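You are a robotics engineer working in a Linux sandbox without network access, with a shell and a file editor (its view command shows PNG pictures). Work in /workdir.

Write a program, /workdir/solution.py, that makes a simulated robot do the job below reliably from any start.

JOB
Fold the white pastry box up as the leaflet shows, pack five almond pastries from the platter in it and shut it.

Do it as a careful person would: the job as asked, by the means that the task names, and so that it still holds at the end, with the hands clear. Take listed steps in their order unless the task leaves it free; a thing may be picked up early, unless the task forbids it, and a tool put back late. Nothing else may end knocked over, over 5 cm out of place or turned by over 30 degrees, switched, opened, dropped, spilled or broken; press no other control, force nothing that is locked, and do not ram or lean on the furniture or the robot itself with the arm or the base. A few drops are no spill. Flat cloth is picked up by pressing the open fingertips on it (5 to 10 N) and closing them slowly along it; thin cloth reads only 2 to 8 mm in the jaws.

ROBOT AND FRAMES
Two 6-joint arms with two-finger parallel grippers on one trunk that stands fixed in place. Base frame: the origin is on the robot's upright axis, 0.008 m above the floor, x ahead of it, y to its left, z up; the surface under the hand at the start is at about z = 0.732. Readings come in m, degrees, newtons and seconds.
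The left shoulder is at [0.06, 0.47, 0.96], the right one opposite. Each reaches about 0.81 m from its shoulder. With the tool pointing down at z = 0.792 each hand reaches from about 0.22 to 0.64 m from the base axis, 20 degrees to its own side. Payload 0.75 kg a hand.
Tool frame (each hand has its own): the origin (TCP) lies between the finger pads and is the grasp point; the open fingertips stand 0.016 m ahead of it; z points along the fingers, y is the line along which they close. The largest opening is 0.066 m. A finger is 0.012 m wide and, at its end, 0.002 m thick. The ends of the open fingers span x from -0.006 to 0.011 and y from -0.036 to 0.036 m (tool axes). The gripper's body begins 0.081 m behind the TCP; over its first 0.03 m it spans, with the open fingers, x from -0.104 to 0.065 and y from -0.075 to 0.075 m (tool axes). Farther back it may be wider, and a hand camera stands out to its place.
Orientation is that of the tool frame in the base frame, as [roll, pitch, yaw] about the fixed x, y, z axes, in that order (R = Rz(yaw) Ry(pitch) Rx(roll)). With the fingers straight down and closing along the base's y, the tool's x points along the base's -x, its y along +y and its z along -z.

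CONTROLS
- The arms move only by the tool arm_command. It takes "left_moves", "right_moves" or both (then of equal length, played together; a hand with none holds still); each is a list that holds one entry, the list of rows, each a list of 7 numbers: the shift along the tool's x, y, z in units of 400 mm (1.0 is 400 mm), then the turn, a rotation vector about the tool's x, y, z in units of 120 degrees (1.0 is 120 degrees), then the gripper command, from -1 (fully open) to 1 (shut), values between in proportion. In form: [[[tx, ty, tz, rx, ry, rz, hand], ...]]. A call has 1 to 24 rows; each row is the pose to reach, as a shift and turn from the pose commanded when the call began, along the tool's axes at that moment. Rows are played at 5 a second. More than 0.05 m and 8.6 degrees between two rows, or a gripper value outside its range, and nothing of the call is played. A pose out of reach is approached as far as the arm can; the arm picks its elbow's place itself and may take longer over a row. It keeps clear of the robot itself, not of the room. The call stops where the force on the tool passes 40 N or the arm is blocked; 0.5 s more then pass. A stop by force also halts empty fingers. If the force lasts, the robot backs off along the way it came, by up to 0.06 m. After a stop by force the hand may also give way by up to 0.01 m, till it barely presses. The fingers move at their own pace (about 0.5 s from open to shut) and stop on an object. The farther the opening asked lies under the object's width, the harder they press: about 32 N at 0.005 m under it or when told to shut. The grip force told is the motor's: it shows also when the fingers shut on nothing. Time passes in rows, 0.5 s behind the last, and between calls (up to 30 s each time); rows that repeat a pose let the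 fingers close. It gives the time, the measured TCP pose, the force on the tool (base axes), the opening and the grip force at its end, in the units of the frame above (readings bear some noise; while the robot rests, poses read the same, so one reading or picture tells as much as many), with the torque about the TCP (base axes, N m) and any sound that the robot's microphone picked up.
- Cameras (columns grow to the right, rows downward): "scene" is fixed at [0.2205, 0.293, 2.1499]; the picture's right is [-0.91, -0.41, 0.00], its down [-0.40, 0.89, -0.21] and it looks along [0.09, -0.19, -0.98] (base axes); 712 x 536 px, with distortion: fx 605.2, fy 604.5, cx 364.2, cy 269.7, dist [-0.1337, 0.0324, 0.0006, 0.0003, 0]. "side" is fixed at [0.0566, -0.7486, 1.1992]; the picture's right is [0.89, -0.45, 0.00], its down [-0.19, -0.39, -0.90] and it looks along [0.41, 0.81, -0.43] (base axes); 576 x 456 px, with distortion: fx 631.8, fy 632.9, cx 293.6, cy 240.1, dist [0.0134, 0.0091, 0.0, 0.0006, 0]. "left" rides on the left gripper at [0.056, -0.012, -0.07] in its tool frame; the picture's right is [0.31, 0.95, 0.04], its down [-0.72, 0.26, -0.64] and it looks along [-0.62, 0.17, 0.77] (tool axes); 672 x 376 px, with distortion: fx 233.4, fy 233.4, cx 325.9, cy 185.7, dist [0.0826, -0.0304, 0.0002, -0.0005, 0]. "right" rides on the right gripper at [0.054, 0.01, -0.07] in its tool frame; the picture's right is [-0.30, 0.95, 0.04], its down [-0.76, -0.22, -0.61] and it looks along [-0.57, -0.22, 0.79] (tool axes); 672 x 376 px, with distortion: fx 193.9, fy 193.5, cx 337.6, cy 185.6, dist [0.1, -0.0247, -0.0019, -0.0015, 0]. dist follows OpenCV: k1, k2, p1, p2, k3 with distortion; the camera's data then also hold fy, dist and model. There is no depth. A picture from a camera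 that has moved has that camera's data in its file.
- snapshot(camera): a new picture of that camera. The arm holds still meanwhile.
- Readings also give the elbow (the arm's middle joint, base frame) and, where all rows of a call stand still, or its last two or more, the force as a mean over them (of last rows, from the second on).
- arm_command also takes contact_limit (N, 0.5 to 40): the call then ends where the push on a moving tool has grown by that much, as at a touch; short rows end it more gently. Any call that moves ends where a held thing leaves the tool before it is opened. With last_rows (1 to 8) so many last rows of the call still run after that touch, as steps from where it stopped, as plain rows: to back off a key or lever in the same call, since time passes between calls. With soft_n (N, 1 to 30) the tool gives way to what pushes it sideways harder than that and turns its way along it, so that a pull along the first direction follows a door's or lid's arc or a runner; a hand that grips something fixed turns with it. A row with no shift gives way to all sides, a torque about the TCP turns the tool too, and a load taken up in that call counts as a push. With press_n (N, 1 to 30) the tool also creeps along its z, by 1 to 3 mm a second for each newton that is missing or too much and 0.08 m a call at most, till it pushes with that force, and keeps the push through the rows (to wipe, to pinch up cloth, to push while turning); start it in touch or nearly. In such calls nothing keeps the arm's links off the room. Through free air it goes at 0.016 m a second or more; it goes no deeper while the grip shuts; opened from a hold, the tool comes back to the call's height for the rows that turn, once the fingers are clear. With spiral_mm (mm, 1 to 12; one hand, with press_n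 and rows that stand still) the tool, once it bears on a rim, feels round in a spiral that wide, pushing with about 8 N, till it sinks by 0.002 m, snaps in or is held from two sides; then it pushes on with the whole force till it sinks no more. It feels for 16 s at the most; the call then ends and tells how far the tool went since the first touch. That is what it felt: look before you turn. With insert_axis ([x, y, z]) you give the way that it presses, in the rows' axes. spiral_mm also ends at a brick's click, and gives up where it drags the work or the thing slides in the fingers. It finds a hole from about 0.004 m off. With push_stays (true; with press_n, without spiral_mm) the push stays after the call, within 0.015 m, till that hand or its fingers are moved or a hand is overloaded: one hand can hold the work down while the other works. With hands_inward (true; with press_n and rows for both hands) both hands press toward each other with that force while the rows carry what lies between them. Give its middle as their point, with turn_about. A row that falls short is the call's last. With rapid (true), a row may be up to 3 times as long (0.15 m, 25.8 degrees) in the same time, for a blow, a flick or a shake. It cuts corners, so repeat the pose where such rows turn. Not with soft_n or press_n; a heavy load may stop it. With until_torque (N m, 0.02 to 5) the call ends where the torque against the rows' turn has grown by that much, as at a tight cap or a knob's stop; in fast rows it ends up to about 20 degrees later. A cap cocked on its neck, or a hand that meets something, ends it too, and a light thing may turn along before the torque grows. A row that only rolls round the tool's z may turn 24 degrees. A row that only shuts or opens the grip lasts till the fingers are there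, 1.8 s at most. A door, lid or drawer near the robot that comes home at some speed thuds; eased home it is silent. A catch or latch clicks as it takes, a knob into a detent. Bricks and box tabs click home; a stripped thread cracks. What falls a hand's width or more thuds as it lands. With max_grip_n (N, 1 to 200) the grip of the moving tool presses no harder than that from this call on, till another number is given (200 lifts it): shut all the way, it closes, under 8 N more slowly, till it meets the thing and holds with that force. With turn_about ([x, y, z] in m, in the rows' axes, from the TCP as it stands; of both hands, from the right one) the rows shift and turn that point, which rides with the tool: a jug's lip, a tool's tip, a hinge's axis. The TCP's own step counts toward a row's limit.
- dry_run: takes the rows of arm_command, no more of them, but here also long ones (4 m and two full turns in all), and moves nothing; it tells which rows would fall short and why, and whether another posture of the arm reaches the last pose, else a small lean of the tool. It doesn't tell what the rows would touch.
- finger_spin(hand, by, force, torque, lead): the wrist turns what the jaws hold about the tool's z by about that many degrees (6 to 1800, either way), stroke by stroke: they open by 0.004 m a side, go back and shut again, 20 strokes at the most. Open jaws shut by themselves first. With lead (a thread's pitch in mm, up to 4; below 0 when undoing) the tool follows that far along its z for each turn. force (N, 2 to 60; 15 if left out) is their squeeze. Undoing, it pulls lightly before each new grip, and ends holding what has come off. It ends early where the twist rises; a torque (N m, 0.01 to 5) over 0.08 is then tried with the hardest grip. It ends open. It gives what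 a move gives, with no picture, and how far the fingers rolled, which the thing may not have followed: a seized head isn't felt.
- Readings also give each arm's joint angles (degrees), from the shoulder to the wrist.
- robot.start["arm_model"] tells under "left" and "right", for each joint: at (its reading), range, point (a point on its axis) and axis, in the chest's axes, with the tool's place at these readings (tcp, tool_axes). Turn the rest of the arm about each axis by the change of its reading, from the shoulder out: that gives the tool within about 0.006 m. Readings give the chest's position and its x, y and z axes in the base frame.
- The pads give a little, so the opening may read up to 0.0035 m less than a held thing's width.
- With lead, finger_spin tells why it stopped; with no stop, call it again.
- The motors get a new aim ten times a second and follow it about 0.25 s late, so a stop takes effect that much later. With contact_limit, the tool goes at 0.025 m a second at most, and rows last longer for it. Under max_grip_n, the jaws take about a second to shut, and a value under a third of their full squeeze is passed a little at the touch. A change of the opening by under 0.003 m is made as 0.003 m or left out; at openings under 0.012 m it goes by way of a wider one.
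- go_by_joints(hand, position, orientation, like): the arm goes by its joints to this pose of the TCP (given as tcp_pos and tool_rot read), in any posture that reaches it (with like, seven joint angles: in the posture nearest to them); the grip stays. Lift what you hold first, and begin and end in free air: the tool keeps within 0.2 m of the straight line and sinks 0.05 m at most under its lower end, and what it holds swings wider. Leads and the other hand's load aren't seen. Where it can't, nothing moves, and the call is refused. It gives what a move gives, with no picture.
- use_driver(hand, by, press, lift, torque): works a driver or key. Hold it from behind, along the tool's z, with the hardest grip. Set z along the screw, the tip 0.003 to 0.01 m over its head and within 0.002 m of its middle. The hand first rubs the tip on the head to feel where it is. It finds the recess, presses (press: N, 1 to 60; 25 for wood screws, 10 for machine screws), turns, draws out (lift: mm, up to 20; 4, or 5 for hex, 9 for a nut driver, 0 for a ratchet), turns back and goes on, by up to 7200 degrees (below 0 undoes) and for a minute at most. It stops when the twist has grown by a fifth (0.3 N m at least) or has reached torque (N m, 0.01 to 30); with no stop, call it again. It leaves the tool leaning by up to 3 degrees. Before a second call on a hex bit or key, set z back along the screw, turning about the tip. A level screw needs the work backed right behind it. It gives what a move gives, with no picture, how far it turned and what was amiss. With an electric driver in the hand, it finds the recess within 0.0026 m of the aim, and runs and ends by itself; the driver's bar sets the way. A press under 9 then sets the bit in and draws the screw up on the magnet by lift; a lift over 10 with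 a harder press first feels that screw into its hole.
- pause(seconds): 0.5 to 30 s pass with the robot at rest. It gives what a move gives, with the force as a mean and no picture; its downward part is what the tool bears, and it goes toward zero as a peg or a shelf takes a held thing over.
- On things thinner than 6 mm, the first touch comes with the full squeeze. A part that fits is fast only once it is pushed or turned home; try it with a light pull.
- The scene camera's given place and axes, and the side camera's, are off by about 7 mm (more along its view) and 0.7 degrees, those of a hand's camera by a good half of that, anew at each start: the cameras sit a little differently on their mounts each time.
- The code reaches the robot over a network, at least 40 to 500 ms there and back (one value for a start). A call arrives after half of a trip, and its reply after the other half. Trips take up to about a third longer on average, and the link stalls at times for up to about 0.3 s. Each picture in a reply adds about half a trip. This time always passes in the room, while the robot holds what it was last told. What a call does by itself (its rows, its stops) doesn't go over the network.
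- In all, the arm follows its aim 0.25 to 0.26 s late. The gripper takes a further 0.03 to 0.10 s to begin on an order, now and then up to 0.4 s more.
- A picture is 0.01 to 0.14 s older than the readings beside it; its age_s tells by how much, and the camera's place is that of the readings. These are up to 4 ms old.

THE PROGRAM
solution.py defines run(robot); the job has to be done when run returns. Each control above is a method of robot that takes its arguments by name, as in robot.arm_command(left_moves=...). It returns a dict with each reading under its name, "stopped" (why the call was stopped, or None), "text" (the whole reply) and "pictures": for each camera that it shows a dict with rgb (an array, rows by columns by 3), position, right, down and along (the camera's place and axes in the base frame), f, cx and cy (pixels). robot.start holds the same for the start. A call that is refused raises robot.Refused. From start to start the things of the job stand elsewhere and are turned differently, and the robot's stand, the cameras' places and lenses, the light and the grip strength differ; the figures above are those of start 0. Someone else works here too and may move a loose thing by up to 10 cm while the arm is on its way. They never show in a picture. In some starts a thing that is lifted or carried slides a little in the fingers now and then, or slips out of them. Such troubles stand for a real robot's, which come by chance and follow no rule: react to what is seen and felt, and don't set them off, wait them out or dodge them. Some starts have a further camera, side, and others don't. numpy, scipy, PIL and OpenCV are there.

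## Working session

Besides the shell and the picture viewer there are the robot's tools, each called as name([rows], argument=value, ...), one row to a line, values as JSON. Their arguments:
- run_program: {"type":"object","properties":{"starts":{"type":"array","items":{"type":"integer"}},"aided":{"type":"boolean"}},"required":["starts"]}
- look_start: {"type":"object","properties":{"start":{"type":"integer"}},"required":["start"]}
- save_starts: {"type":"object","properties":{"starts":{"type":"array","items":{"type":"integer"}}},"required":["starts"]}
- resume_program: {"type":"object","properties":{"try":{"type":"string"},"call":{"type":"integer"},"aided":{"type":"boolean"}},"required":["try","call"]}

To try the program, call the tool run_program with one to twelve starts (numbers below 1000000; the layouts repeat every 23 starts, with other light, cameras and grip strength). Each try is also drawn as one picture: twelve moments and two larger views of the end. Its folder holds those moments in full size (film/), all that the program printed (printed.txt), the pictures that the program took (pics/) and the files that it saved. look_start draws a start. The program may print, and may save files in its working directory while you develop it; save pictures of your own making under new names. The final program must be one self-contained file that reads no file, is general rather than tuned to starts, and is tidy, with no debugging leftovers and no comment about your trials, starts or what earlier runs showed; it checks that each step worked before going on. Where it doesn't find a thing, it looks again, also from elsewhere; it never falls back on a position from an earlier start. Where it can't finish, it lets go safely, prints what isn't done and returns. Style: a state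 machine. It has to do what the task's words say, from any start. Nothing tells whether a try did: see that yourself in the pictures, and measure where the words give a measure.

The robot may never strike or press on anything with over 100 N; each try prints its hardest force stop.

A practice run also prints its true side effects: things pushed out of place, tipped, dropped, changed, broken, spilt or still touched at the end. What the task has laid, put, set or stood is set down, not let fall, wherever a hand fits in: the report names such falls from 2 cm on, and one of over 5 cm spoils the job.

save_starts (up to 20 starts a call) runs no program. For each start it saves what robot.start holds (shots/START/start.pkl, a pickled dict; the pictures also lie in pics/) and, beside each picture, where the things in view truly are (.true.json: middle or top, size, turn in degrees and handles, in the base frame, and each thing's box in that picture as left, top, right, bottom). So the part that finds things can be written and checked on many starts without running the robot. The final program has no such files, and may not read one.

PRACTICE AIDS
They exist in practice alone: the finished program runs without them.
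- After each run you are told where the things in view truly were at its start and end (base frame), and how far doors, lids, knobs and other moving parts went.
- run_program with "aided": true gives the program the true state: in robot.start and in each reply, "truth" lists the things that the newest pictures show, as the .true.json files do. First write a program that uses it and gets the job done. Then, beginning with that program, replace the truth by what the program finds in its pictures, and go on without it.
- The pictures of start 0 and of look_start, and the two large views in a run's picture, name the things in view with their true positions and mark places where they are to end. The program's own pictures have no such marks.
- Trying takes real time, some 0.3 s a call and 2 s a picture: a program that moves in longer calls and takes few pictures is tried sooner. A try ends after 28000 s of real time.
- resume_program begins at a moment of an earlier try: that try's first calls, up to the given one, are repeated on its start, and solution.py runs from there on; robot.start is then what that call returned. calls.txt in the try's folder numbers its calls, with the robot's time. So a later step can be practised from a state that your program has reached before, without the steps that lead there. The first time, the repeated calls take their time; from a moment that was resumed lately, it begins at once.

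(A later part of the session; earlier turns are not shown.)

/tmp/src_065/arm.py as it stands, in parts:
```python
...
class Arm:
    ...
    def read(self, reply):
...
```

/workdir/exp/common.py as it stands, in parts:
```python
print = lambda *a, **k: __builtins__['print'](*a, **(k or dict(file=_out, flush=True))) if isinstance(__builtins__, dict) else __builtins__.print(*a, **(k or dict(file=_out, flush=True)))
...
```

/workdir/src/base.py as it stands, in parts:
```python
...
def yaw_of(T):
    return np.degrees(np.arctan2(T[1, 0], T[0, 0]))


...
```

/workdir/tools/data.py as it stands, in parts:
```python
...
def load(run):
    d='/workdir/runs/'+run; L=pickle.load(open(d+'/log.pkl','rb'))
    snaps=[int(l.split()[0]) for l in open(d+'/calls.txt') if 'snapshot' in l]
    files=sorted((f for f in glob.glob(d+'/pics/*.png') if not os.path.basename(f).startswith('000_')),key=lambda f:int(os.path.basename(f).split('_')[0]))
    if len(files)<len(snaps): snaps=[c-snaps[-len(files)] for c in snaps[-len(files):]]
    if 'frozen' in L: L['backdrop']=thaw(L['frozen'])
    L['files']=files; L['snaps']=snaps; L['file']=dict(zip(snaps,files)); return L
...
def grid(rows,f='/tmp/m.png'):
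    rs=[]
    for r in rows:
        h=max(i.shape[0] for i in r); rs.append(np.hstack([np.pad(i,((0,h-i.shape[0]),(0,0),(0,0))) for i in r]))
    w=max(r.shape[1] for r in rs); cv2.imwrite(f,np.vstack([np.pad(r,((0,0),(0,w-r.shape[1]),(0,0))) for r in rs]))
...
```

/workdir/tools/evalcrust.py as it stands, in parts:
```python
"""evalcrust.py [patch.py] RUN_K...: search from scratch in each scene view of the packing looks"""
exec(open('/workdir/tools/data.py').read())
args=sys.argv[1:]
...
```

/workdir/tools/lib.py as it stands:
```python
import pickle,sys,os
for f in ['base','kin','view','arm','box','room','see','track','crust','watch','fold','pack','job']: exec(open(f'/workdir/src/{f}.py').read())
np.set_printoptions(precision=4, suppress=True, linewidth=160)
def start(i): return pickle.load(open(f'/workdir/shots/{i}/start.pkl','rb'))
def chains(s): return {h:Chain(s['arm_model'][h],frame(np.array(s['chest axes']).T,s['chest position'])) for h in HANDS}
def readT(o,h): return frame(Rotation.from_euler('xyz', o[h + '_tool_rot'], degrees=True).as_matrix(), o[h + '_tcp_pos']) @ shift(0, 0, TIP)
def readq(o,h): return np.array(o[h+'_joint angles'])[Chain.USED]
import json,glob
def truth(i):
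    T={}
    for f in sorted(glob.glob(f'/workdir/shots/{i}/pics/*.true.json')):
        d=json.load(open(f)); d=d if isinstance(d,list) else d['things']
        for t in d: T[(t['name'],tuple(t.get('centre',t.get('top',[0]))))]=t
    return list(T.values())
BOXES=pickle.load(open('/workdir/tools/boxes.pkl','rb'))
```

View /workdir/runs/066_start2/film.png

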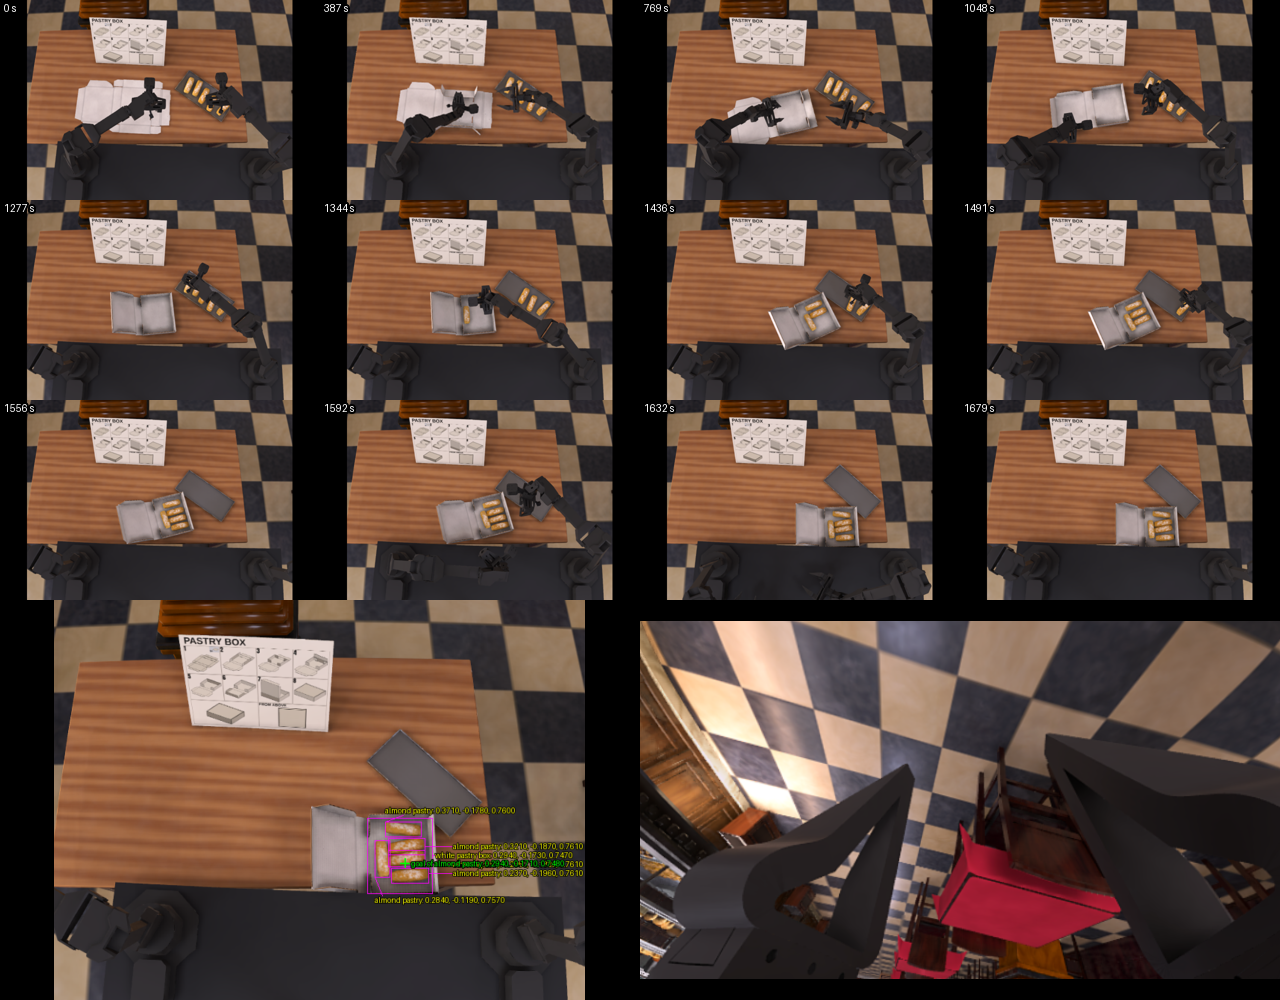

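```bash
cd /workdir; sed -n '596,640p' runs/066_start2/calls.txt | cut -c1-200; cat tools/data.py | head -60; cat exp/common.py | head -90
```

```text
596 1503.2 s snapshot
597 1506.4 s arm_command
598 1508.3 s arm_command
599 1510.3 s arm_command
600 1514.8 s go_by_joints
601 1517.9 s go_by_joints
602 1519.6 s arm_command
603 1519.9 s snapshot
604 1520.5 s snapshot
605 1521.0 s snapshot
606 1529.0 s go_by_joints
607 1531.8 s go_by_joints
608 1532.1 s snapshot
609 1537.1 s go_by_joints
610 1540.4 s go_by_joints
611 1542.1 s arm_command
612 1542.5 s snapshot
613 1543.0 s snapshot
614 1543.5 s snapshot
615 1552.1 s go_by_joints
616 1555.2 s go_by_joints
617 1555.6 s snapshot
618 1560.7 s go_by_joints
619 1564.1 s go_by_joints
620 1565.8 s arm_command
621 1566.2 s snapshot
622 1566.8 s snapshot
623 1567.5 s snapshot
624 1578.2 s go_by_joints
625 1581.2 s go_by_joints
626 1581.6 s snapshot
627 1586.8 s go_by_joints
628 1590.3 s go_by_joints
629 1592.0 s arm_command
630 1592.4 s snapshot
631 1593.0 s snapshot
632 1593.7 s snapshot
633 1602.0 s go_by_joints
634 1605.0 s go_by_joints
635 1605.4 s snapshot
636 1612.4 s go_by_joints
637 1614.5 s go_by_joints
638 1617.8 s go_by_joints
639 1618.3 s snapshot
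640 1624.7 s go_by_joints
exec(open('/workdir/tools/lib.py').read())
def thaw(f):
    if not (isinstance(f, tuple) and len(f) == 3 and isinstance(f[0], str)): return f
    o = object.__new__(globals()[f[1]]); o.__dict__.update({k: thaw(v) for k, v in f[2].items()}); return o
def load(run):
    d='/workdir/runs/'+run; L=pickle.load(open(d+'/log.pkl','rb'))
    snaps=[int(l.split()[0]) for l in open(d+'/calls.txt') if 'snapshot' in l]
    files=sorted((f for f in glob.glob(d+'/pics/*.png') if not os.path.basename(f).startswith('000_')),key=lambda f:int(os.path.basename(f).split('_')[0]))
    if len(files)<len(snaps): snaps=[c-snaps[-len(files)] for c in snaps[-len(files):]]
    if 'frozen' in L: L['backdrop']=thaw(L['frozen'])
    L['files']=files; L['snaps']=snaps; L['file']=dict(zip(snaps,files)); return L
def getview(L,v):
    cam,call,pose,tr=v[:4]; f=next(L['file'][c] for c in range(call,call-4,-1) if cam in L['file'].get(c,'')); assert cam in f,(cam,f)
    j=json.load(open(f[:-4]+'.json')); j['rgb']=cv2.imread(f)[...,::-1]; w=View(j); w.pose=pose; w.raw=j['rgb']
    w.palette=Palette.__new__(Palette); w.palette.wood,w.palette.card=L['palettes'][cam]; w.camera=cam; w.backdrop=backdrop(L) if pose is not None else None; return w
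def backdrop(L):
    if 'backdrop' not in L:
        call=max(c for c in L['snaps'] if c<=L['log'][0]['call']); v=getview(L,('scene',call,None,None)); j=json.load(open(L['file'][call][:-4]+'.json')); j['rgb']=v.raw
        v.pose=View(j).pose@L['scene_mount']; L['backdrop']=Backdrop(v,Box(L['origin']),L['things'])
    return L['backdrop']
def overlay(ev,boxes,scale=1):
    im=np.clip(ev.chart.rgb,0,255).astype(np.uint8)[...,::-1].copy(); r=ev.region
    im=(0.75*im+0.25*np.dstack([255*(r>0.5),0*r,255*(r<-0.5)])).astype(np.uint8); im=cv2.resize(im,None,fx=scale,fy=scale)
    for b,c in zip(boxes,((0,255,0),(0,0,255),(255,0,0))):
        for n,T in zip(PANELS,b.frames()): cv2.polylines(im,[np.round(16*((ev.chart.cells(apply(T,PANELS[n].outline))+.5)*scale-.5)).astype(np.int32)],True,c,1,cv2.LINE_AA,4)
    return im[::-1]
def grid(rows,f='/tmp/m.png'):
    rs=[]
    for r in rows:
        h=max(i.shape[0] for i in r); rs.append(np.hstack([np.pad(i,((0,h-i.shape[0]),(0,0),(0,0))) for i in r]))
    w=max(r.shape[1] for r in rs); cv2.imwrite(f,np.vstack([np.pad(r,((0,0),(0,w-r.shape[1]),(0,0))) for r in rs]))
def short(n): return ''.join(w[0] for w in n.split()) if ' ' in n else n
def job(run,k=-1):
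    L=load(run); i=int(run.split('start')[1])
    class R: start=start(i%23 if i%23<12 else 0); Refused=Exception
    j=Job(R); e=L['log'][k]; j.box=Box(*e['fit']); j.table,j.things,j.leaflet,j.platter=L['table'],L['things'],L['leaflet'],L['platter']
    j.windows={h:cv2.resize(w.astype(np.float32),(672,376)) for h,w in L['windows'].items()}
    for a,c in zip(j.arms,L['arms']): a.offset,a.mount,a.told_mount=c; a.q=j.PARK.copy()
    return j,L

print = lambda *a, **k: __builtins__['print'](*a, **(k or dict(file=_out, flush=True))) if isinstance(__builtins__, dict) else __builtins__.print(*a, **(k or dict(file=_out, flush=True)))
def logged(f):
    def g(x, *a, **k):
        P(f'{x.s.n:3d} t{x.s.o.get("time_s",0):.0f} >>', f.__name__, *[v if isinstance(v, str) else f'{I(v[:2,3]*1000)}/{rotvec(v[:3,:3])[2]:.0f}' for v in (a[:1] if f.__name__ != 'drag' else [a[2], a[1] or '']) if isinstance(v, (str, np.ndarray))]); x.last = f.__name__ + ' ' + (a[0] if a and isinstance(a[0], str) else '')
        return f(x, *a, **k)
    return g
def freeze(o): return ('obj', type(o).__name__, {k: freeze(v) for k, v in o.__dict__.items() if k != 'view' and (k == 'top' or getattr(v, 'size', 0) < 5000)}) if hasattr(o, '__dict__') else o
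def thaw(f):
    if not (isinstance(f, tuple) and len(f) == 3 and isinstance(f[0], str)): return f
    o = object.__new__(globals()[f[1]]); o.__dict__.update({k: thaw(v) for k, v in f[2].items()}); return o
class X(Job):
    def __init__(x, robot):
        x.s = Spy(robot); x.log = []; x.last = ''; x.views = []; x.bias = np.eye(4); x.misfit = 0; x.mock = 'Mock' in str(robot)
        if 'arm_model' not in robot.start or not all(c in robot.start.get('pictures', {}) for c in ('scene', *HANDS)):
            x.s.start = dict(robot.start); x.s.start['arm_model'] = MODEL
            x.s.start['pictures'] = {h: x.s.snapshot(camera=h)['pictures'][h] for h in ('scene', *HANDS)}
        if x.mock: Crust.__init__ = lambda *a: None; Crust.refit = lambda s, ps: (ps, [True] * 5)
        super().__init__(x.s); x.L = x.left; x.R = x.right
        if robot.start['time_s'] > 1: x.restore()
    def restore(x):
        import base64, zlib
        p = x.lenses['scene'].pose[:3, 3]; L = min(pickle.loads(zlib.decompress(base64.b64decode(STATES))), key=lambda L: 1e4 * np.abs(L['eye'] - p).max() + abs(L['time'] - x.s.r.start['time_s'])); e = L['entry']
        for k in ('origin', 'table', 'things', 'leaflet', 'platter', 'scene_mount', 'bias'): setattr(x, k, L[k])
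        x.windows = {h: cv2.resize(w.astype(np.float32), (672, 376)) for h, w in L['windows'].items()}
        for a, c in zip(x.arms, L['arms']): a.offset, a.mount, a.told_mount = c; a.assume(a.q)
        for k, c in L['palettes'].items(): x.palettes[k] = Palette.__new__(Palette); x.palettes[k].wood, x.palettes[k].card = c
        x.backdrop = thaw(L['backdrop']); x.backdrop.things = x.things; x.box = Box(*e['fit']); x.seen = x.box.bent({}); x.state = State[e['state']] if e['state'] != 'SURVEY' else State.SIDES
        x.heard, x.presses, x.pastries = e['heard'], e['presses'], [Pastry(p) for p in e['pastries']]; x.strokes.update(e.get('strokes', {})); x.frozen = L['backdrop']; x.attempt(x.watch)
    def look(x, camera):
        if x.mock and x.things: return None
        v = super().look(camera); v.camera = camera; v.call = x.s.n; v.truth = x.s.all; x.views = (x.views + [v])[-4:]; return v
    def calibrate(x):
        if x.mock:
            x.park(*x.arms); x.find_blank(); x.J = about(x.box.pose[:3, 3], UP, x.s.r.J[2]) @ shift(*x.s.r.J[:2], 0); D = x.J @ true_box(x.s).pose @ inv(x.box.pose); x.box = Box(x.J @ true_box(x.s).pose); x.origin = x.box.pose; x.table = x.origin[2, 3] - HALF; x.things = [(u @ inv(D), a, b) for u, a, b in x.things]; x.leaflet = x.things[:-1]; x.platter = (D @ x.platter[0], x.platter[1]); x.backdrop.bears = lambda p, f=x.backdrop.bears: f(apply(inv(D), np.c_[p, [x.table] * len(p)])[:, :2])
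            w = np.zeros((376, 672), np.float32); w[5:150, 5:-5] = 1; w[150:-5, 300:400] = 1; x.windows = dict(left=w, right=w); return
        super().calibrate()
        if AIDED: x.bias = true_box(x.s).pose @ inv(x.box.pose); P('calib error', amounts(inv(true_box(x.s).pose) @ x.box.pose).round(1)[2:])
        x.views = []; x.frozen = freeze(x.backdrop); x.dump('calib', x.box)
    def dump(x, kind, guess, **more):
        x.log.append(dict(call=x.s.n, state=x.state.name, last=x.last, kind=kind, guess=(guess.pose, dict(guess.angles)), fit=(x.box.pose, dict(x.box.angles)), heard=x.heard, strokes=dict(x.strokes), time=x.s.o.get('time_s', 0), presses=x.presses, gap=x.R.gap, platter=x.platter,
                          pastries=[p.pose for p in x.pastries], views=[(v.camera, v.call, v.pose, v.truth) for v in x.views], tips=[a.tips for a in x.arms], **more)); x.views = []
        pickle.dump(dict(log=x.log, frozen=x.frozen, eye=x.lenses['scene'].pose[:3, 3], origin=x.origin, table=x.table, things=x.things, leaflet=x.leaflet, platter=x.platter, scene_mount=x.scene_mount, bias=x.bias, windows={k: (w[::8, ::8] > .5) for k, w in x.windows.items()},
                         palettes={k: (p.wood, p.card) for k, p in x.palettes.items()}, arms=[(a.offset, a.mount, a.told_mount) for a in x.arms]), open('log.pkl', 'wb'))
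    def track(x, views):
        if x.mock: return
        guess, seen, now, more = x.box.bent({}), dict(x.seen.angles), {}, {}
        try: super().track(views)
        finally:
            S = lambda n: ''.join(w[0] for w in n.split()) if ' ' in n else n
            if AIDED:
                for v in views: x.s.upd(dict(truth=v.truth)); now.update(x.s.now)
                x.s.upd(dict(truth=list(now.values()))); box = true_box(x.s, (x.bias @ x.origin)[2, 3]); fresh = [NAMES[k] for k in now if k in NAMES]
                fresh += [n.split()[0] + ' side' for n in fresh if n.endswith('ear') and box.angles[n.split()[0] + ' side'] > 7]
                more = dict(box=(inv(x.bias) @ box.pose, {n: (box if n in fresh else x.box).angles[n] for n in PANELS}), fresh=fresh)
                x.note(f'see m{x.misfit:.3f} d{I(amounts(inv(box.pose) @ x.bias @ x.box.pose)[2:5])}' + ''.join(f' {S(n)}{x.box.angles[n] - box.angles[n]:+.0f}' for n in set(fresh) if abs(x.box.angles[n] - box.angles[n]) > 4.5))
            else: P(f'{x.s.n:3d} see m{x.misfit:.3f} B{I(x.box.pose[:2, 3] * 1000)} {rotvec(x.box.pose[:3, :3])[2]:.0f}', *[f'{S(n)}={a:.0f}' for n, a in x.box.angles.items() if abs(a - seen[n]) > 3])
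            x.views = views; x.dump('track', guess, seen=seen, misfit=x.misfit, **more)
    def confirm(x):
        if x.mock: return
        x.views = []
        try: return super().confirm()
        finally: v = x.views; x.dump('confirm', x.box); x.views = v if x.state.name == 'PACK' and np.abs(x.R.q - x.PARK).max() < 9 else []
    def compare(x, kind):
        T = [t for v in x.views for t in v.truth if t['name'] == 'almond pastry']; out = []
        for p in x.pastries:
            t = min(T, key=lambda t: np.linalg.norm(t['centre'] - p.pose[:3, 3]), default=None); D = t and inv(frame(turn(UP, t['yaw']), t['centre'])) @ x.bias @ p.pose
            out.append(I(mm(apply(inv(x.box.pose), p.pose[:3, 3]))[:2]) + (f"({I(mm(D[:2, 3]))}/{(rotvec(D[:3, :3])[2] + 90) % 180 - 90:.0f}{'T%d' % t['tilt'] * (t['tilt'] > 4)})" if t and np.abs(D[:2, 3]).max() < .025 else ''))
        P(f'{x.s.n:3d} {kind}', len(x.views), *out); x.dump(kind, x.box)
    def find_pastries(x):
        if x.mock: x.park(*x.arms); x.pastries = x.pastries or [Pastry(x.J @ frame(turn(UP, t['yaw']), t['centre'])) for t in x.s.r.pastries]; return
        super().find_pastries(); x.compare('pastries')
    def move_pastry(x, task):
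        x.views = x.views[-1:]; x.mock or x.compare('hover'); super().move_pastry(task)
    def note(x, tag, *arms):
        if tag == 'carried' and not x.mock: x.views = []; x.look(arms[0].name); x.dump('carried', x.box)
        if (not x.mock or 'slot' in tag) and not tag.startswith('sight ['): x.s.say(tag, x.box.pose, *arms)
    def play(x, *paths, **k):
        try: super().play(*paths, **k)
        except Trouble as t:
            if 'a pose is out' in str(t):
                for p in paths:
                    qs = [p.arm.angles(s[0] @ p.arm.grasp) for s in p.steps]; P('   reach', [f'{f.name}:{f.lineno}' for f in traceback.extract_stack()[-3:-1]], I(p.arm.q), [q is not None and I(q) for q in qs[::4]][-4:])
            raise
    def go(x, tag, *paths, **k): x.play(*paths, **k); x.note(tag, *[p.arm for p in paths])
for _n in 'lift_ear raise_by_ear turn_up twist_ear drag raise_front crease_front lock_front seat_front take_front fold_aloft press_over lift_lid stand_lid move_pastry shut_lid'.split(): setattr(X, _n, logged(getattr(X, _n)))

def run(robot):
    global AIDED; AIDED = 'truth' in robot.start
    try: x = X(robot); x.mock and setattr(robot, "x", x); main(x)
```

```bash
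cd /workdir; cat > /tmp/a.py <<'E'
exec(open('/workdir/tools/data.py').read())
L=load('066_start2')
ims=[]
for c in (596,603,608,612,617,621,626,630,635,639):
    im=cv2.imread(L['file'][c]); im=im[40:400,120:600].copy(); cv2.putText(im,str(c),(5,20),0,0.7,(0,255,0),2); ims.append(cv2.resize(im,None,fx=.8,fy=.8))
grid([ims[:4],ims[4:8],ims[8:]])
for e in L['log']:
    if e['call']>590: print(e['call'],e['kind'],[ (t[:3,3]*1000).round() for t in e['tips']], (e['fit'][0][:3,3]*1000).round(), round(yaw_of(e['fit'][0])))
E
OMP_NUM_THREADS=1 python3 /tmp/a.py
```

```text
591 confirm [array([ 185.,  746., 1044.]), array([ 415., -308.,  799.])] [351. -35. 740.] 27
595 carried [array([ 185.,  746., 1044.]), array([301., -83., 810.])] [351. -35. 740.] 27
596 confirm [array([ 185.,  746., 1044.]), array([301., -83., 810.])] [351. -35. 740.] 27
605 track [array([125.,  50., 942.]), array([ 362., -160.,  918.])] [352. -34. 740.] 27
608 confirm [array([ 185.,  746., 1048.]), array([ 185., -752., 1049.])] [352. -34. 740.] 27
614 track [array([110., -37., 932.]), array([ 364., -183.,  989.])] [351. -28. 740.] 25
617 confirm [array([ 186.,  748., 1047.]), array([ 185., -753., 1050.])] [351. -28. 740.] 25
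623 track [array([107., -23., 933.]), array([ 359., -176.,  989.])] [351. -28. 740.] 25
632 track [array([123.,  31., 948.]), array([ 337., -128.,  995.])] [360.  -8. 740.] 17
635 confirm [array([ 186.,  748., 1048.]), array([ 185., -753., 1049.])] [360.  -8. 740.] 17
635 pastries [array([ 186.,  748., 1048.]), array([ 185., -753., 1049.])] [360.  -8. 740.] 17
645 track [array([-66., 289., 936.]), array([  8.,  23., 918.])] [ 58. 214. 740.] 5
654 track [array([-144.,  378.,  941.]), array([  1., 111., 934.])] [ 66. 295. 740.] 1
```

View /tmp/m.png

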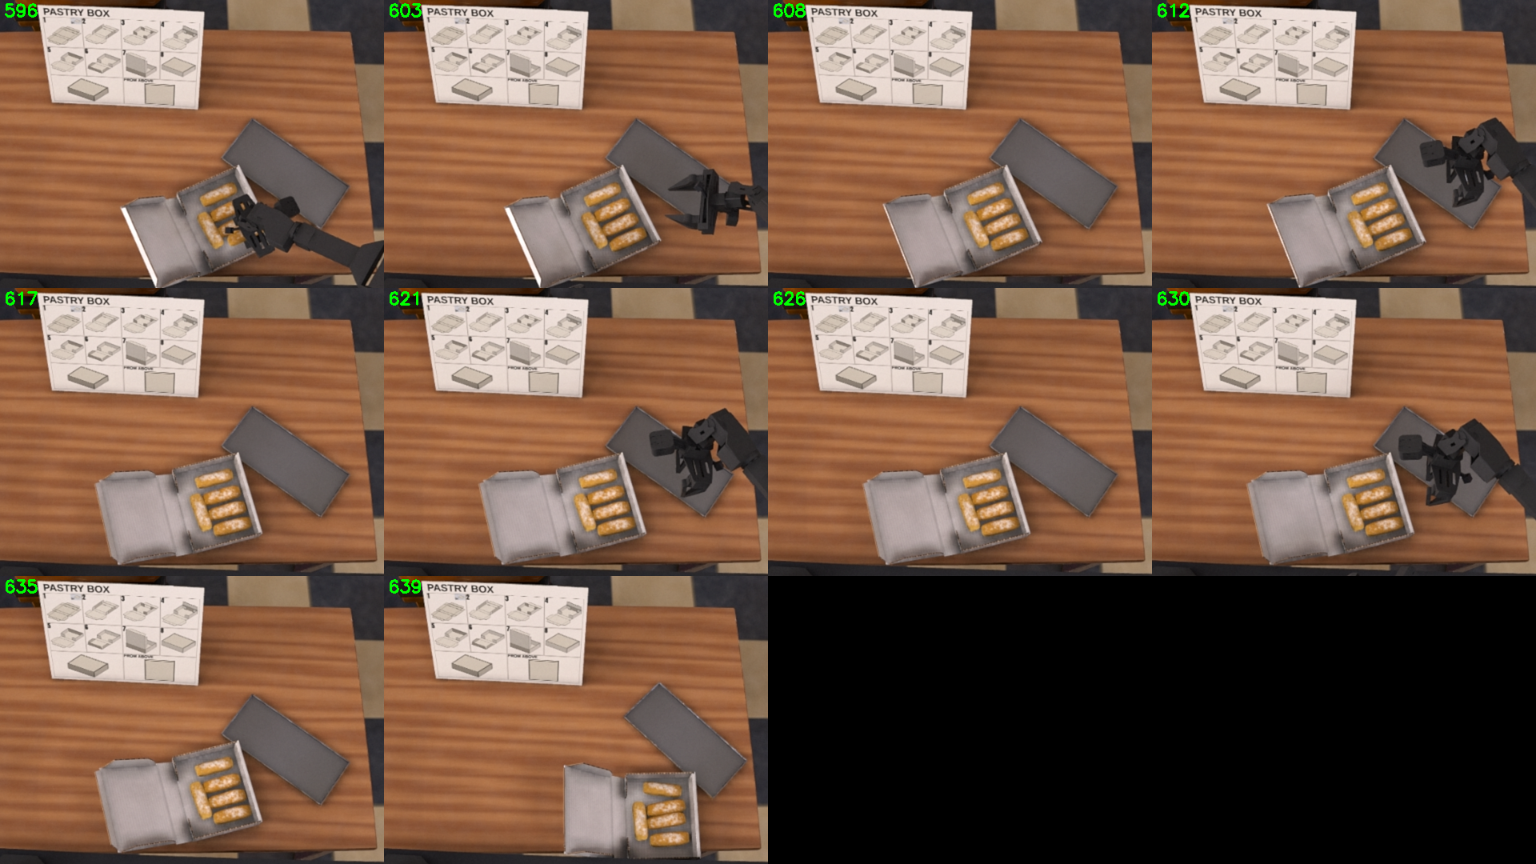

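```bash
cd /workdir; cat src/view.py src/see.py
```

```text
class View:
    """One picture with its lens; `pose` is the camera's frame in the base frame."""

    def __init__(self, picture):
        self.rgb = cv2.GaussianBlur(np.asarray(picture["rgb"]).astype(np.float32), (0, 0), 0.6)
        axes = np.column_stack([picture["right"], picture["down"], picture["along"]])
        self.pose = frame(Rotation.from_matrix(axes).as_matrix(), picture["position"])
        self.focal = vec(picture["f"], picture.get("fy", picture["f"]))
        self.centre = vec(picture["cx"], picture["cy"])
        self.dist = np.asarray(picture.get("dist", np.zeros(5)), float)
        self.size = vec(self.rgb.shape[1], self.rgb.shape[0])
        radii = np.arange(0, 3, 0.01)
        self.widest = radii[self.bend(np.outer(radii, (1, 0)))[:, 0].argmax()]
        self.posture = self.palette = self.backdrop = None

    def bend(self, xy):
        k1, k2, p1, p2, k3 = self.dist
        x, y = xy[..., 0], xy[..., 1]
        r = x * x + y * y
        gain = 1 + r * (k1 + r * (k2 + r * k3))
        return np.stack([x * gain + 2 * p1 * x * y + p2 * (r + 2 * x * x),
                         y * gain + p1 * (r + 2 * y * y) + 2 * p2 * x * y], -1)

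    def pixels(self, points):
        P = apply(inv(self.pose), points)
        xy = P[..., :2] / np.maximum(P[..., 2:], 1e-4)
        over = np.maximum(np.linalg.norm(xy, axis=-1, keepdims=True) / self.widest, 1)
        return self.bend(xy / over) * over * self.focal + self.centre

    def inside(self, pixels):
        return ((pixels > 2) & (pixels < self.size - 3)).all(-1)

    def colours(self, pixels):
        """The colours at these pixels; black outside the picture."""
        return sample(self.rgb, pixels) * self.inside(pixels)[..., None]


def sample(image, pixels, kind=cv2.INTER_LINEAR):
    flat = np.clip(pixels.reshape(-1, 2), -9, 9999).astype(np.float32)
    count = len(flat)
    flat = np.resize(flat, (count // 1000 + 1, 1000, 2))
    out = cv2.remap(image, flat, None, kind, borderMode=cv2.BORDER_REPLICATE)
    return out.reshape(-1, *image.shape[2:])[:count].reshape(*pixels.shape[:-1], *image.shape[2:])


def ramp(x, low, high):
    return np.clip((x - low) / (high - low), 0, 1).astype(np.float32)


class Palette:
    """How a camera shows the white card and the wooden table."""

    def __init__(self, colours):
        colours = colours.reshape(-1, 3)
        colours = colours[colours[:, 0] > 0.4 * np.percentile(colours[:, 0], 98)]
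        tint = colours[:, 2] / colours[:, 0]
        split = np.percentile(tint, (3, 97)).mean()
        for _ in range(10):
            split = (tint[tint < split].mean() + tint[tint > split].mean()) / 2
        pale = colours[tint > split]
        self.wood = np.median(colours[tint < split], axis=0)
        self.card = np.median(pale[pale[:, 0] >= np.median(pale[:, 0])], axis=0)

    def white(self, rgb):
        """1 on well-lit card, 0 on wood and on black."""
        mix = vec(-self.wood[2] / self.wood[0], 0, 1)
        return (rgb @ mix / (self.card @ mix)).astype(np.float32)

    def tan(self, rgb):
        """1 on wood, more on crust, 0 on anything colourless."""
        mix = vec(0.5, 0.5, -1) / self.card
        return (rgb @ mix / (self.wood @ mix)).astype(np.float32)

    def bright(self, rgb):
        return rgb[..., 0] / self.card[0]

    def foreign(self, rgb):
        """How far a colour lies from that of wood in light or shade."""
        shade = np.minimum(1.08, rgb @ self.wood / (self.wood @ self.wood))
        return np.linalg.norm(rgb - self.wood * shade[..., None], axis=-1) / np.linalg.norm(self.wood)

    def grey(self, rgb):
        """1 on anything colourless, 0 on wood."""
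        return self.white(rgb) / np.maximum(self.bright(rgb), 0.05)


class Map:
    """A picture laid out on the xy plane of `pose`, between two corners."""

    def __init__(self, view, pose, low, high, cell=0.002):
        self.pose, self.low, self.cell = pose, vec(*low), cell
        self.eye = apply(inv(pose), view.pose[:3, 3])
        x, y = np.meshgrid(np.arange(low[0], high[0], cell), np.arange(low[1], high[1], cell))
        self.points = apply(pose, np.stack([x, y, 0 * x], -1))
        self.rgb = view.colours(view.pixels(self.points))
        if view.palette:
            self.white, self.bright = view.palette.white(self.rgb), view.palette.bright(self.rgb)
            self.tan, grey = view.palette.tan(self.rgb), ramp(view.palette.grey(self.rgb), 0.3, 0.7)
            self.card = grey * ramp(self.bright, 0.3, 0.5)
            self.wood = (1 - grey) * ramp(self.bright, 0.15, 0.3)
            self.plain = view.backdrop(self) if view.backdrop else np.ones(grey.shape, bool)

    def cells(self, points):
        """Where the camera sees these points against the plane."""
        P = apply(inv(self.pose), points) - self.eye
        return (self.eye[:2] + P[..., :2] * self.eye[2] / np.maximum(-P[..., 2:], 0.02) - self.low) / self.cell

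    def onto(self, pose):
        """Where the lines of sight meet the xy plane of another frame; far off if they don't."""
        eye = apply(inv(pose) @ self.pose, self.eye)
        rays = apply(inv(pose), self.points) - eye
        return eye[:2] + rays[..., :2] / np.maximum(-rays[..., 2:] / eye[2], 1e-3)

    def draw(self, faces):
        """An image of the labels of (label, corners) faces, the later ones on top."""
        image = np.zeros(self.rgb.shape[:2], np.uint8)
        for label, corners in faces:
            cv2.fillPoly(image, [np.round(16 * self.cells(corners)).astype(np.int32)], label, shift=4)
        return image

    def find(self, evidence, weights, size, yaws):
        """The best score and pose of a stencil `weights(x, y)` that reaches `size` from its middle."""
        n = int(size / self.cell)
        x, y = np.meshgrid(*[np.arange(-n, n + 1) * self.cell] * 2)
        options = []
        for yaw in yaws:
            stencil = weights(x * cos(yaw) + y * sin(yaw), y * cos(yaw) - x * sin(yaw)).astype(np.float32)
            _, best, _, at = cv2.minMaxLoc(cv2.filter2D(evidence, -1, stencil, borderType=cv2.BORDER_REPLICATE))
            options.append((best, frame(self.pose[:3, :3] @ turn(UP, yaw), self.points[at[::-1]])))
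        return max(options, key=lambda option: option[0])

    def match(self, evidence, stencil, reach):
        """The best sum of the evidence under a stencil that is shifted by up to `reach`, and that shift."""
        n = int(reach / self.cell)
        sums = cv2.matchTemplate(cv2.copyMakeBorder(evidence, n, n, n, n, cv2.BORDER_CONSTANT), stencil, cv2.TM_CCORR)
        _, best, _, at = cv2.minMaxLoc(sums)
        return best, shift(self.pose[:3, :2] @ (vec(*at) - n) * self.cell)


def hidden(points, eye, balls):
    """Which points the balls hide from the eye."""
    rays, centres = points - eye, balls[:, :3] - eye
    nearest = rays[:, None] * np.clip(rays @ centres.T / (rays ** 2).sum(1)[:, None], 0, 1)[..., None]
    return (np.linalg.norm(nearest - centres, axis=2) < balls[:, 3]).any(1)


def around(view, box, margin, cell):
    """A map of the table under and round the box."""
    pose = frame(tool_axes(UP, np.cross(UP, box.pose[:3, 0])), box.pose[:3, 3])
    rim = apply(inv(pose), box.rim())[:, :2]
    return Map(view, pose, rim.min(0) - margin, rim.max(0) + margin, cell)


def search_box(view, box, reach, yaws):
    """The box shifted and turned on the table to where it covers the most card and the least wood."""
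    chart, options = around(view, box, reach + 0.05, 0.005), []
    evidence = np.dstack([chart.card * chart.plain * ramp(chart.bright, 0.3, 0.6) - chart.wood, chart.wood])
    for yaw in yaws:
        turned = Box(about(box.pose[:3, 3], UP, yaw) @ box.pose, box.angles)
        stencil = (chart.draw(turned.drawing(view.pose[:3, 3])) > 0).astype(np.float32)
        score, move = chart.match(evidence, np.dstack([stencil - cv2.blur(stencil, (9, 9)), -0.25 * stencil]), reach)
        options.append((score, move @ turned.pose))
    return Box(max(options, key=lambda option: option[0])[1], box.angles)


def edge_marks(box, eye, along=0.0):
    return np.vstack([apply(T, PANELS[name].marks + along * PANELS[name].ways) for name, T in box.faces(eye).items()])


def outline(view, box):
    """Which edge marks lie on the box's outline in this view, their pixels, their outward normals, and whether wood lies round them."""
    eye, chart = view.pose[:3, 3], around(view, box, 0.08, 0.002)
    image, marks, ahead = chart.draw(box.drawing(eye)), edge_marks(box, eye), edge_marks(box, eye, 1e-4)
    labels = np.concatenate([[k] * len(panel.marks) for k, panel in enumerate(PANELS.values(), 1)])

    def across(a, b):
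        return (b - a)[:, ::-1] * (1, -1) / (np.linalg.norm(b - a, axis=1, keepdims=True) + 1e-12)

    cells, pixels = chart.cells(marks), view.pixels(marks)
    normals = across(cells, chart.cells(ahead))
    seen = {k: sample(image, cells + k * normals, cv2.INTER_NEAREST) for k in (-4, -2, 2, 4)}
    side = sum(s * ((seen[2 * s] == 0) & (seen[4 * s] == 0) & (seen[-2 * s] == labels)) for s in (-1, 1))
    keep = np.flatnonzero((side != 0) & view.inside(pixels))
    clear = sample(cv2.erode(chart.plain.astype(np.uint8), np.ones((21, 21))), cells[keep], cv2.INTER_NEAREST) > 0
    return keep, pixels[keep], -(side[:, None] * across(pixels, view.pixels(ahead)))[keep], clear


def find_edges(view, box, radius):
    """Seek the card's edge within `radius` pixels of the outline: marks, pixels found, normals, and marks in plain view."""
    keep, pixels, normals, clear = outline(view, box)
    steps = np.arange(-radius - 3, radius + 3.01, 0.25)
    rgb = view.colours(pixels[:, None] + normals[:, None] * steps[:, None])
    white, bright = view.palette.white(rgb), view.palette.bright(rgb)
    wood = (view.palette.grey(rgb) < 0.45) & (bright > 0.22)
    drop, steps = (white[:, 8:-16] - white[:, 16:-8]) * wood[:, 24:], steps[12:-12]
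    peak = drop.max(1, keepdims=True)
    weights = np.maximum(drop - 0.6 * peak, 0) * (np.abs(steps - steps[drop.argmax(1), None]) < 2)
    offsets, found = weights @ steps / (weights.sum(1) + 1e-9), peak[:, 0] > 0.15
    plain = wood[:, len(steps) // 2 + 24] | clear & (bright[:, len(steps) // 2:][:, :25].min(1) > 0.5)
    return keep[found], (pixels + normals * offsets[:, None])[found], normals[found], plain.sum()


def refit(misfit, x, spread, wide, narrow):
    """One least-squares step, x being about 0 within `spread`, that ever more plays down misfits over `narrow`."""
    errors, step = misfit(x), 0 * x
    J = np.column_stack([(misfit(x + 0.01 * e) - errors) / 0.01 for e in np.eye(len(x))])
    for scale in np.geomspace(wide, narrow, 10):
        weighted, prior = J.T / (1 + ((errors + J @ step) / scale) ** 2), (scale / 2 / spread) ** 2
        step = -np.linalg.solve(weighted @ J + np.diag(prior), weighted @ errors + prior * x)
    return x + step, weighted @ J


def align(model, views, spread, radii):
    """Fit the box `model(x)` to the views, x being about 0 within `spread`.

    Gives x, its information matrix, and how many marks fit and are in plain view.
    """
    x = np.zeros(len(spread))
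    for radius in radii:
        edges = [find_edges(view, model(x), radius) for view in views]

        def misfit(x):
            box = model(x)
            return np.concatenate([((view.pixels(edge_marks(box, view.pose[:3, 3])[keep]) - found) * normals).sum(1)
                                   for view, (keep, found, normals, _) in zip(views, edges)])

        x, information = refit(misfit, x, spread / 3, radius, max(0.6, radius / 6))
    return x, information, (np.abs(misfit(x)) < 1).sum(), sum(edge[3] for edge in edges)


def beyond(x, y, half, corner=0.0):
    """How far points lie outside a rectangle with rounded corners."""
    a, b = np.abs(x) - half[0] + corner, np.abs(y) - half[1] + corner
    return np.hypot(np.maximum(a, 0), np.maximum(b, 0)) + np.minimum(np.maximum(a, b), 0) - corner


def outside(pose, half, points):
    """How far points lie outside a rectangle in the xy plane of `pose`."""
    return beyond(*apply(inv(pose), points).T[:2], half)


def contrast(half, corner, inner, outer, part=1.0):
    """A stencil: the mean of a band inside a rectangle's edge less a part of that of a band outside it."""
    def weights(x, y):
        d = beyond(x, y, half, corner)
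        inside, outside = ramp(-d, 0, 0.002) * (d > -inner), ramp(d, 0, 0.002) * ramp(outer - d, 0, 0.002)
        return inside / inside.sum() - part * outside / outside.sum()
    return weights


def find_platter(view, table):
    """The platter's frame and half size, or None."""
    chart = Map(view, shift(0, 0, table + 0.006), (0.15, -0.6), (0.85, 0.3), 0.003)
    foreign, options = np.maximum(1 - ramp(chart.tan, 0.2, 0.8), ramp(view.palette.foreign(chart.rgb), 0.1, 0.25)), []
    foreign -= ndimage.grey_opening(chart.card * ramp(chart.bright, 0.6, 0.8), 5) / 2
    for half in np.outer((0.94, 0.97, 1, 1.03, 1.06), (0.165, 0.073)):
        options.append((*chart.find(foreign, contrast(half, 0, 0.015, 0.012), 0.21, range(0, 180, 2)), half))
    score, pose, half = max(options, key=lambda option: option[0])
    return (pose, half) if score > 0.3 else None


def find_leaflet(view, box):
    """The leaflet, which stands leaning back, as a list of one block or none."""
    chart = Map(view, shift(0, 0, box.pose[2, 3]), (0.3, -0.45), (0.85, 0.9), 0.003)
    taken = ndimage.binary_dilation(chart.draw(box.drawing(view.pose[:3, 3])), iterations=2)
    parts, count = ndimage.label(ndimage.binary_opening((chart.card > 0.6) & (chart.bright > 0.6) & ~taken, iterations=2))
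    sizes = np.bincount(parts.ravel(), minlength=2)[1:]
    if sizes.max() < 500:
        return []
    sheet = ndimage.binary_fill_holes(parts == 1 + sizes.argmax())
    edge, options = chart.points[sheet & ~ndimage.binary_erosion(sheet)], []
    for yaw in range(-50, 51):
        P = edge @ turn(UP, yaw)
        options.append((P[P[:, 0] < P[:, 0].min() + 0.008], yaw))
    foot, yaw = max(options, key=lambda option: len(option[0]))
    pose = frame(turn(UP, yaw)) @ shift(foot[:, 0].min(), 0, foot[0, 2]) @ frame(turn((0, 1, 0), 25))
    return [block(pose, (0, foot[:, 1].min() - 0.005, 0), (0.3, foot[:, 1].max() + 0.005, 0.3))]


class Backdrop:
    """The table's top. Where bare wood lies behind the box, whatever is white must be the box."""

    def __init__(self, view, blank, things):
        self.chart, self.things = Map(view, shift(0, 0, blank.pose[2, 3]), (0.1, -0.7), (1.0, 1.0), 0.004), things
        shade = self.chart.rgb / view.palette.wood
        parts, _ = ndimage.label(ndimage.binary_opening((np.ptp(shade, axis=-1) < 0.16 * shade[..., 0]) & (shade[..., 0] > 0.6), iterations=3))
        sizes = np.bincount(parts.ravel(), minlength=2)[1:]
        wood = np.argwhere(np.isin(parts, 1 + np.flatnonzero(sizes >= 0.08 * sizes.max())))[:, ::-1]
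        hull = cv2.convexHull(np.vstack([wood, self.chart.cells(blank.rim())]).astype(np.int32))
        self.top = cv2.fillConvexPoly(np.zeros(parts.shape, np.uint8), hull, 1)

    def bears(self, points):
        """Which of these (x, y) lie on the table."""
        return sample(self.top, (points - self.chart.low) / self.chart.cell) > 0

    def __call__(self, chart):
        plain = self.bears(chart.onto(self.chart.pose))
        for undo, low, high in self.things:
            axes = [0, 1, 2] if undo[2, 2] > 0.99 else [1, 2, 0]
            at = chart.onto(inv(undo) @ frame(np.eye(3)[:, axes]))
            plain &= ((at < low[axes[:2]] - 0.004) | (at > high[axes[:2]] + 0.004)).any(-1)
        return plain
```

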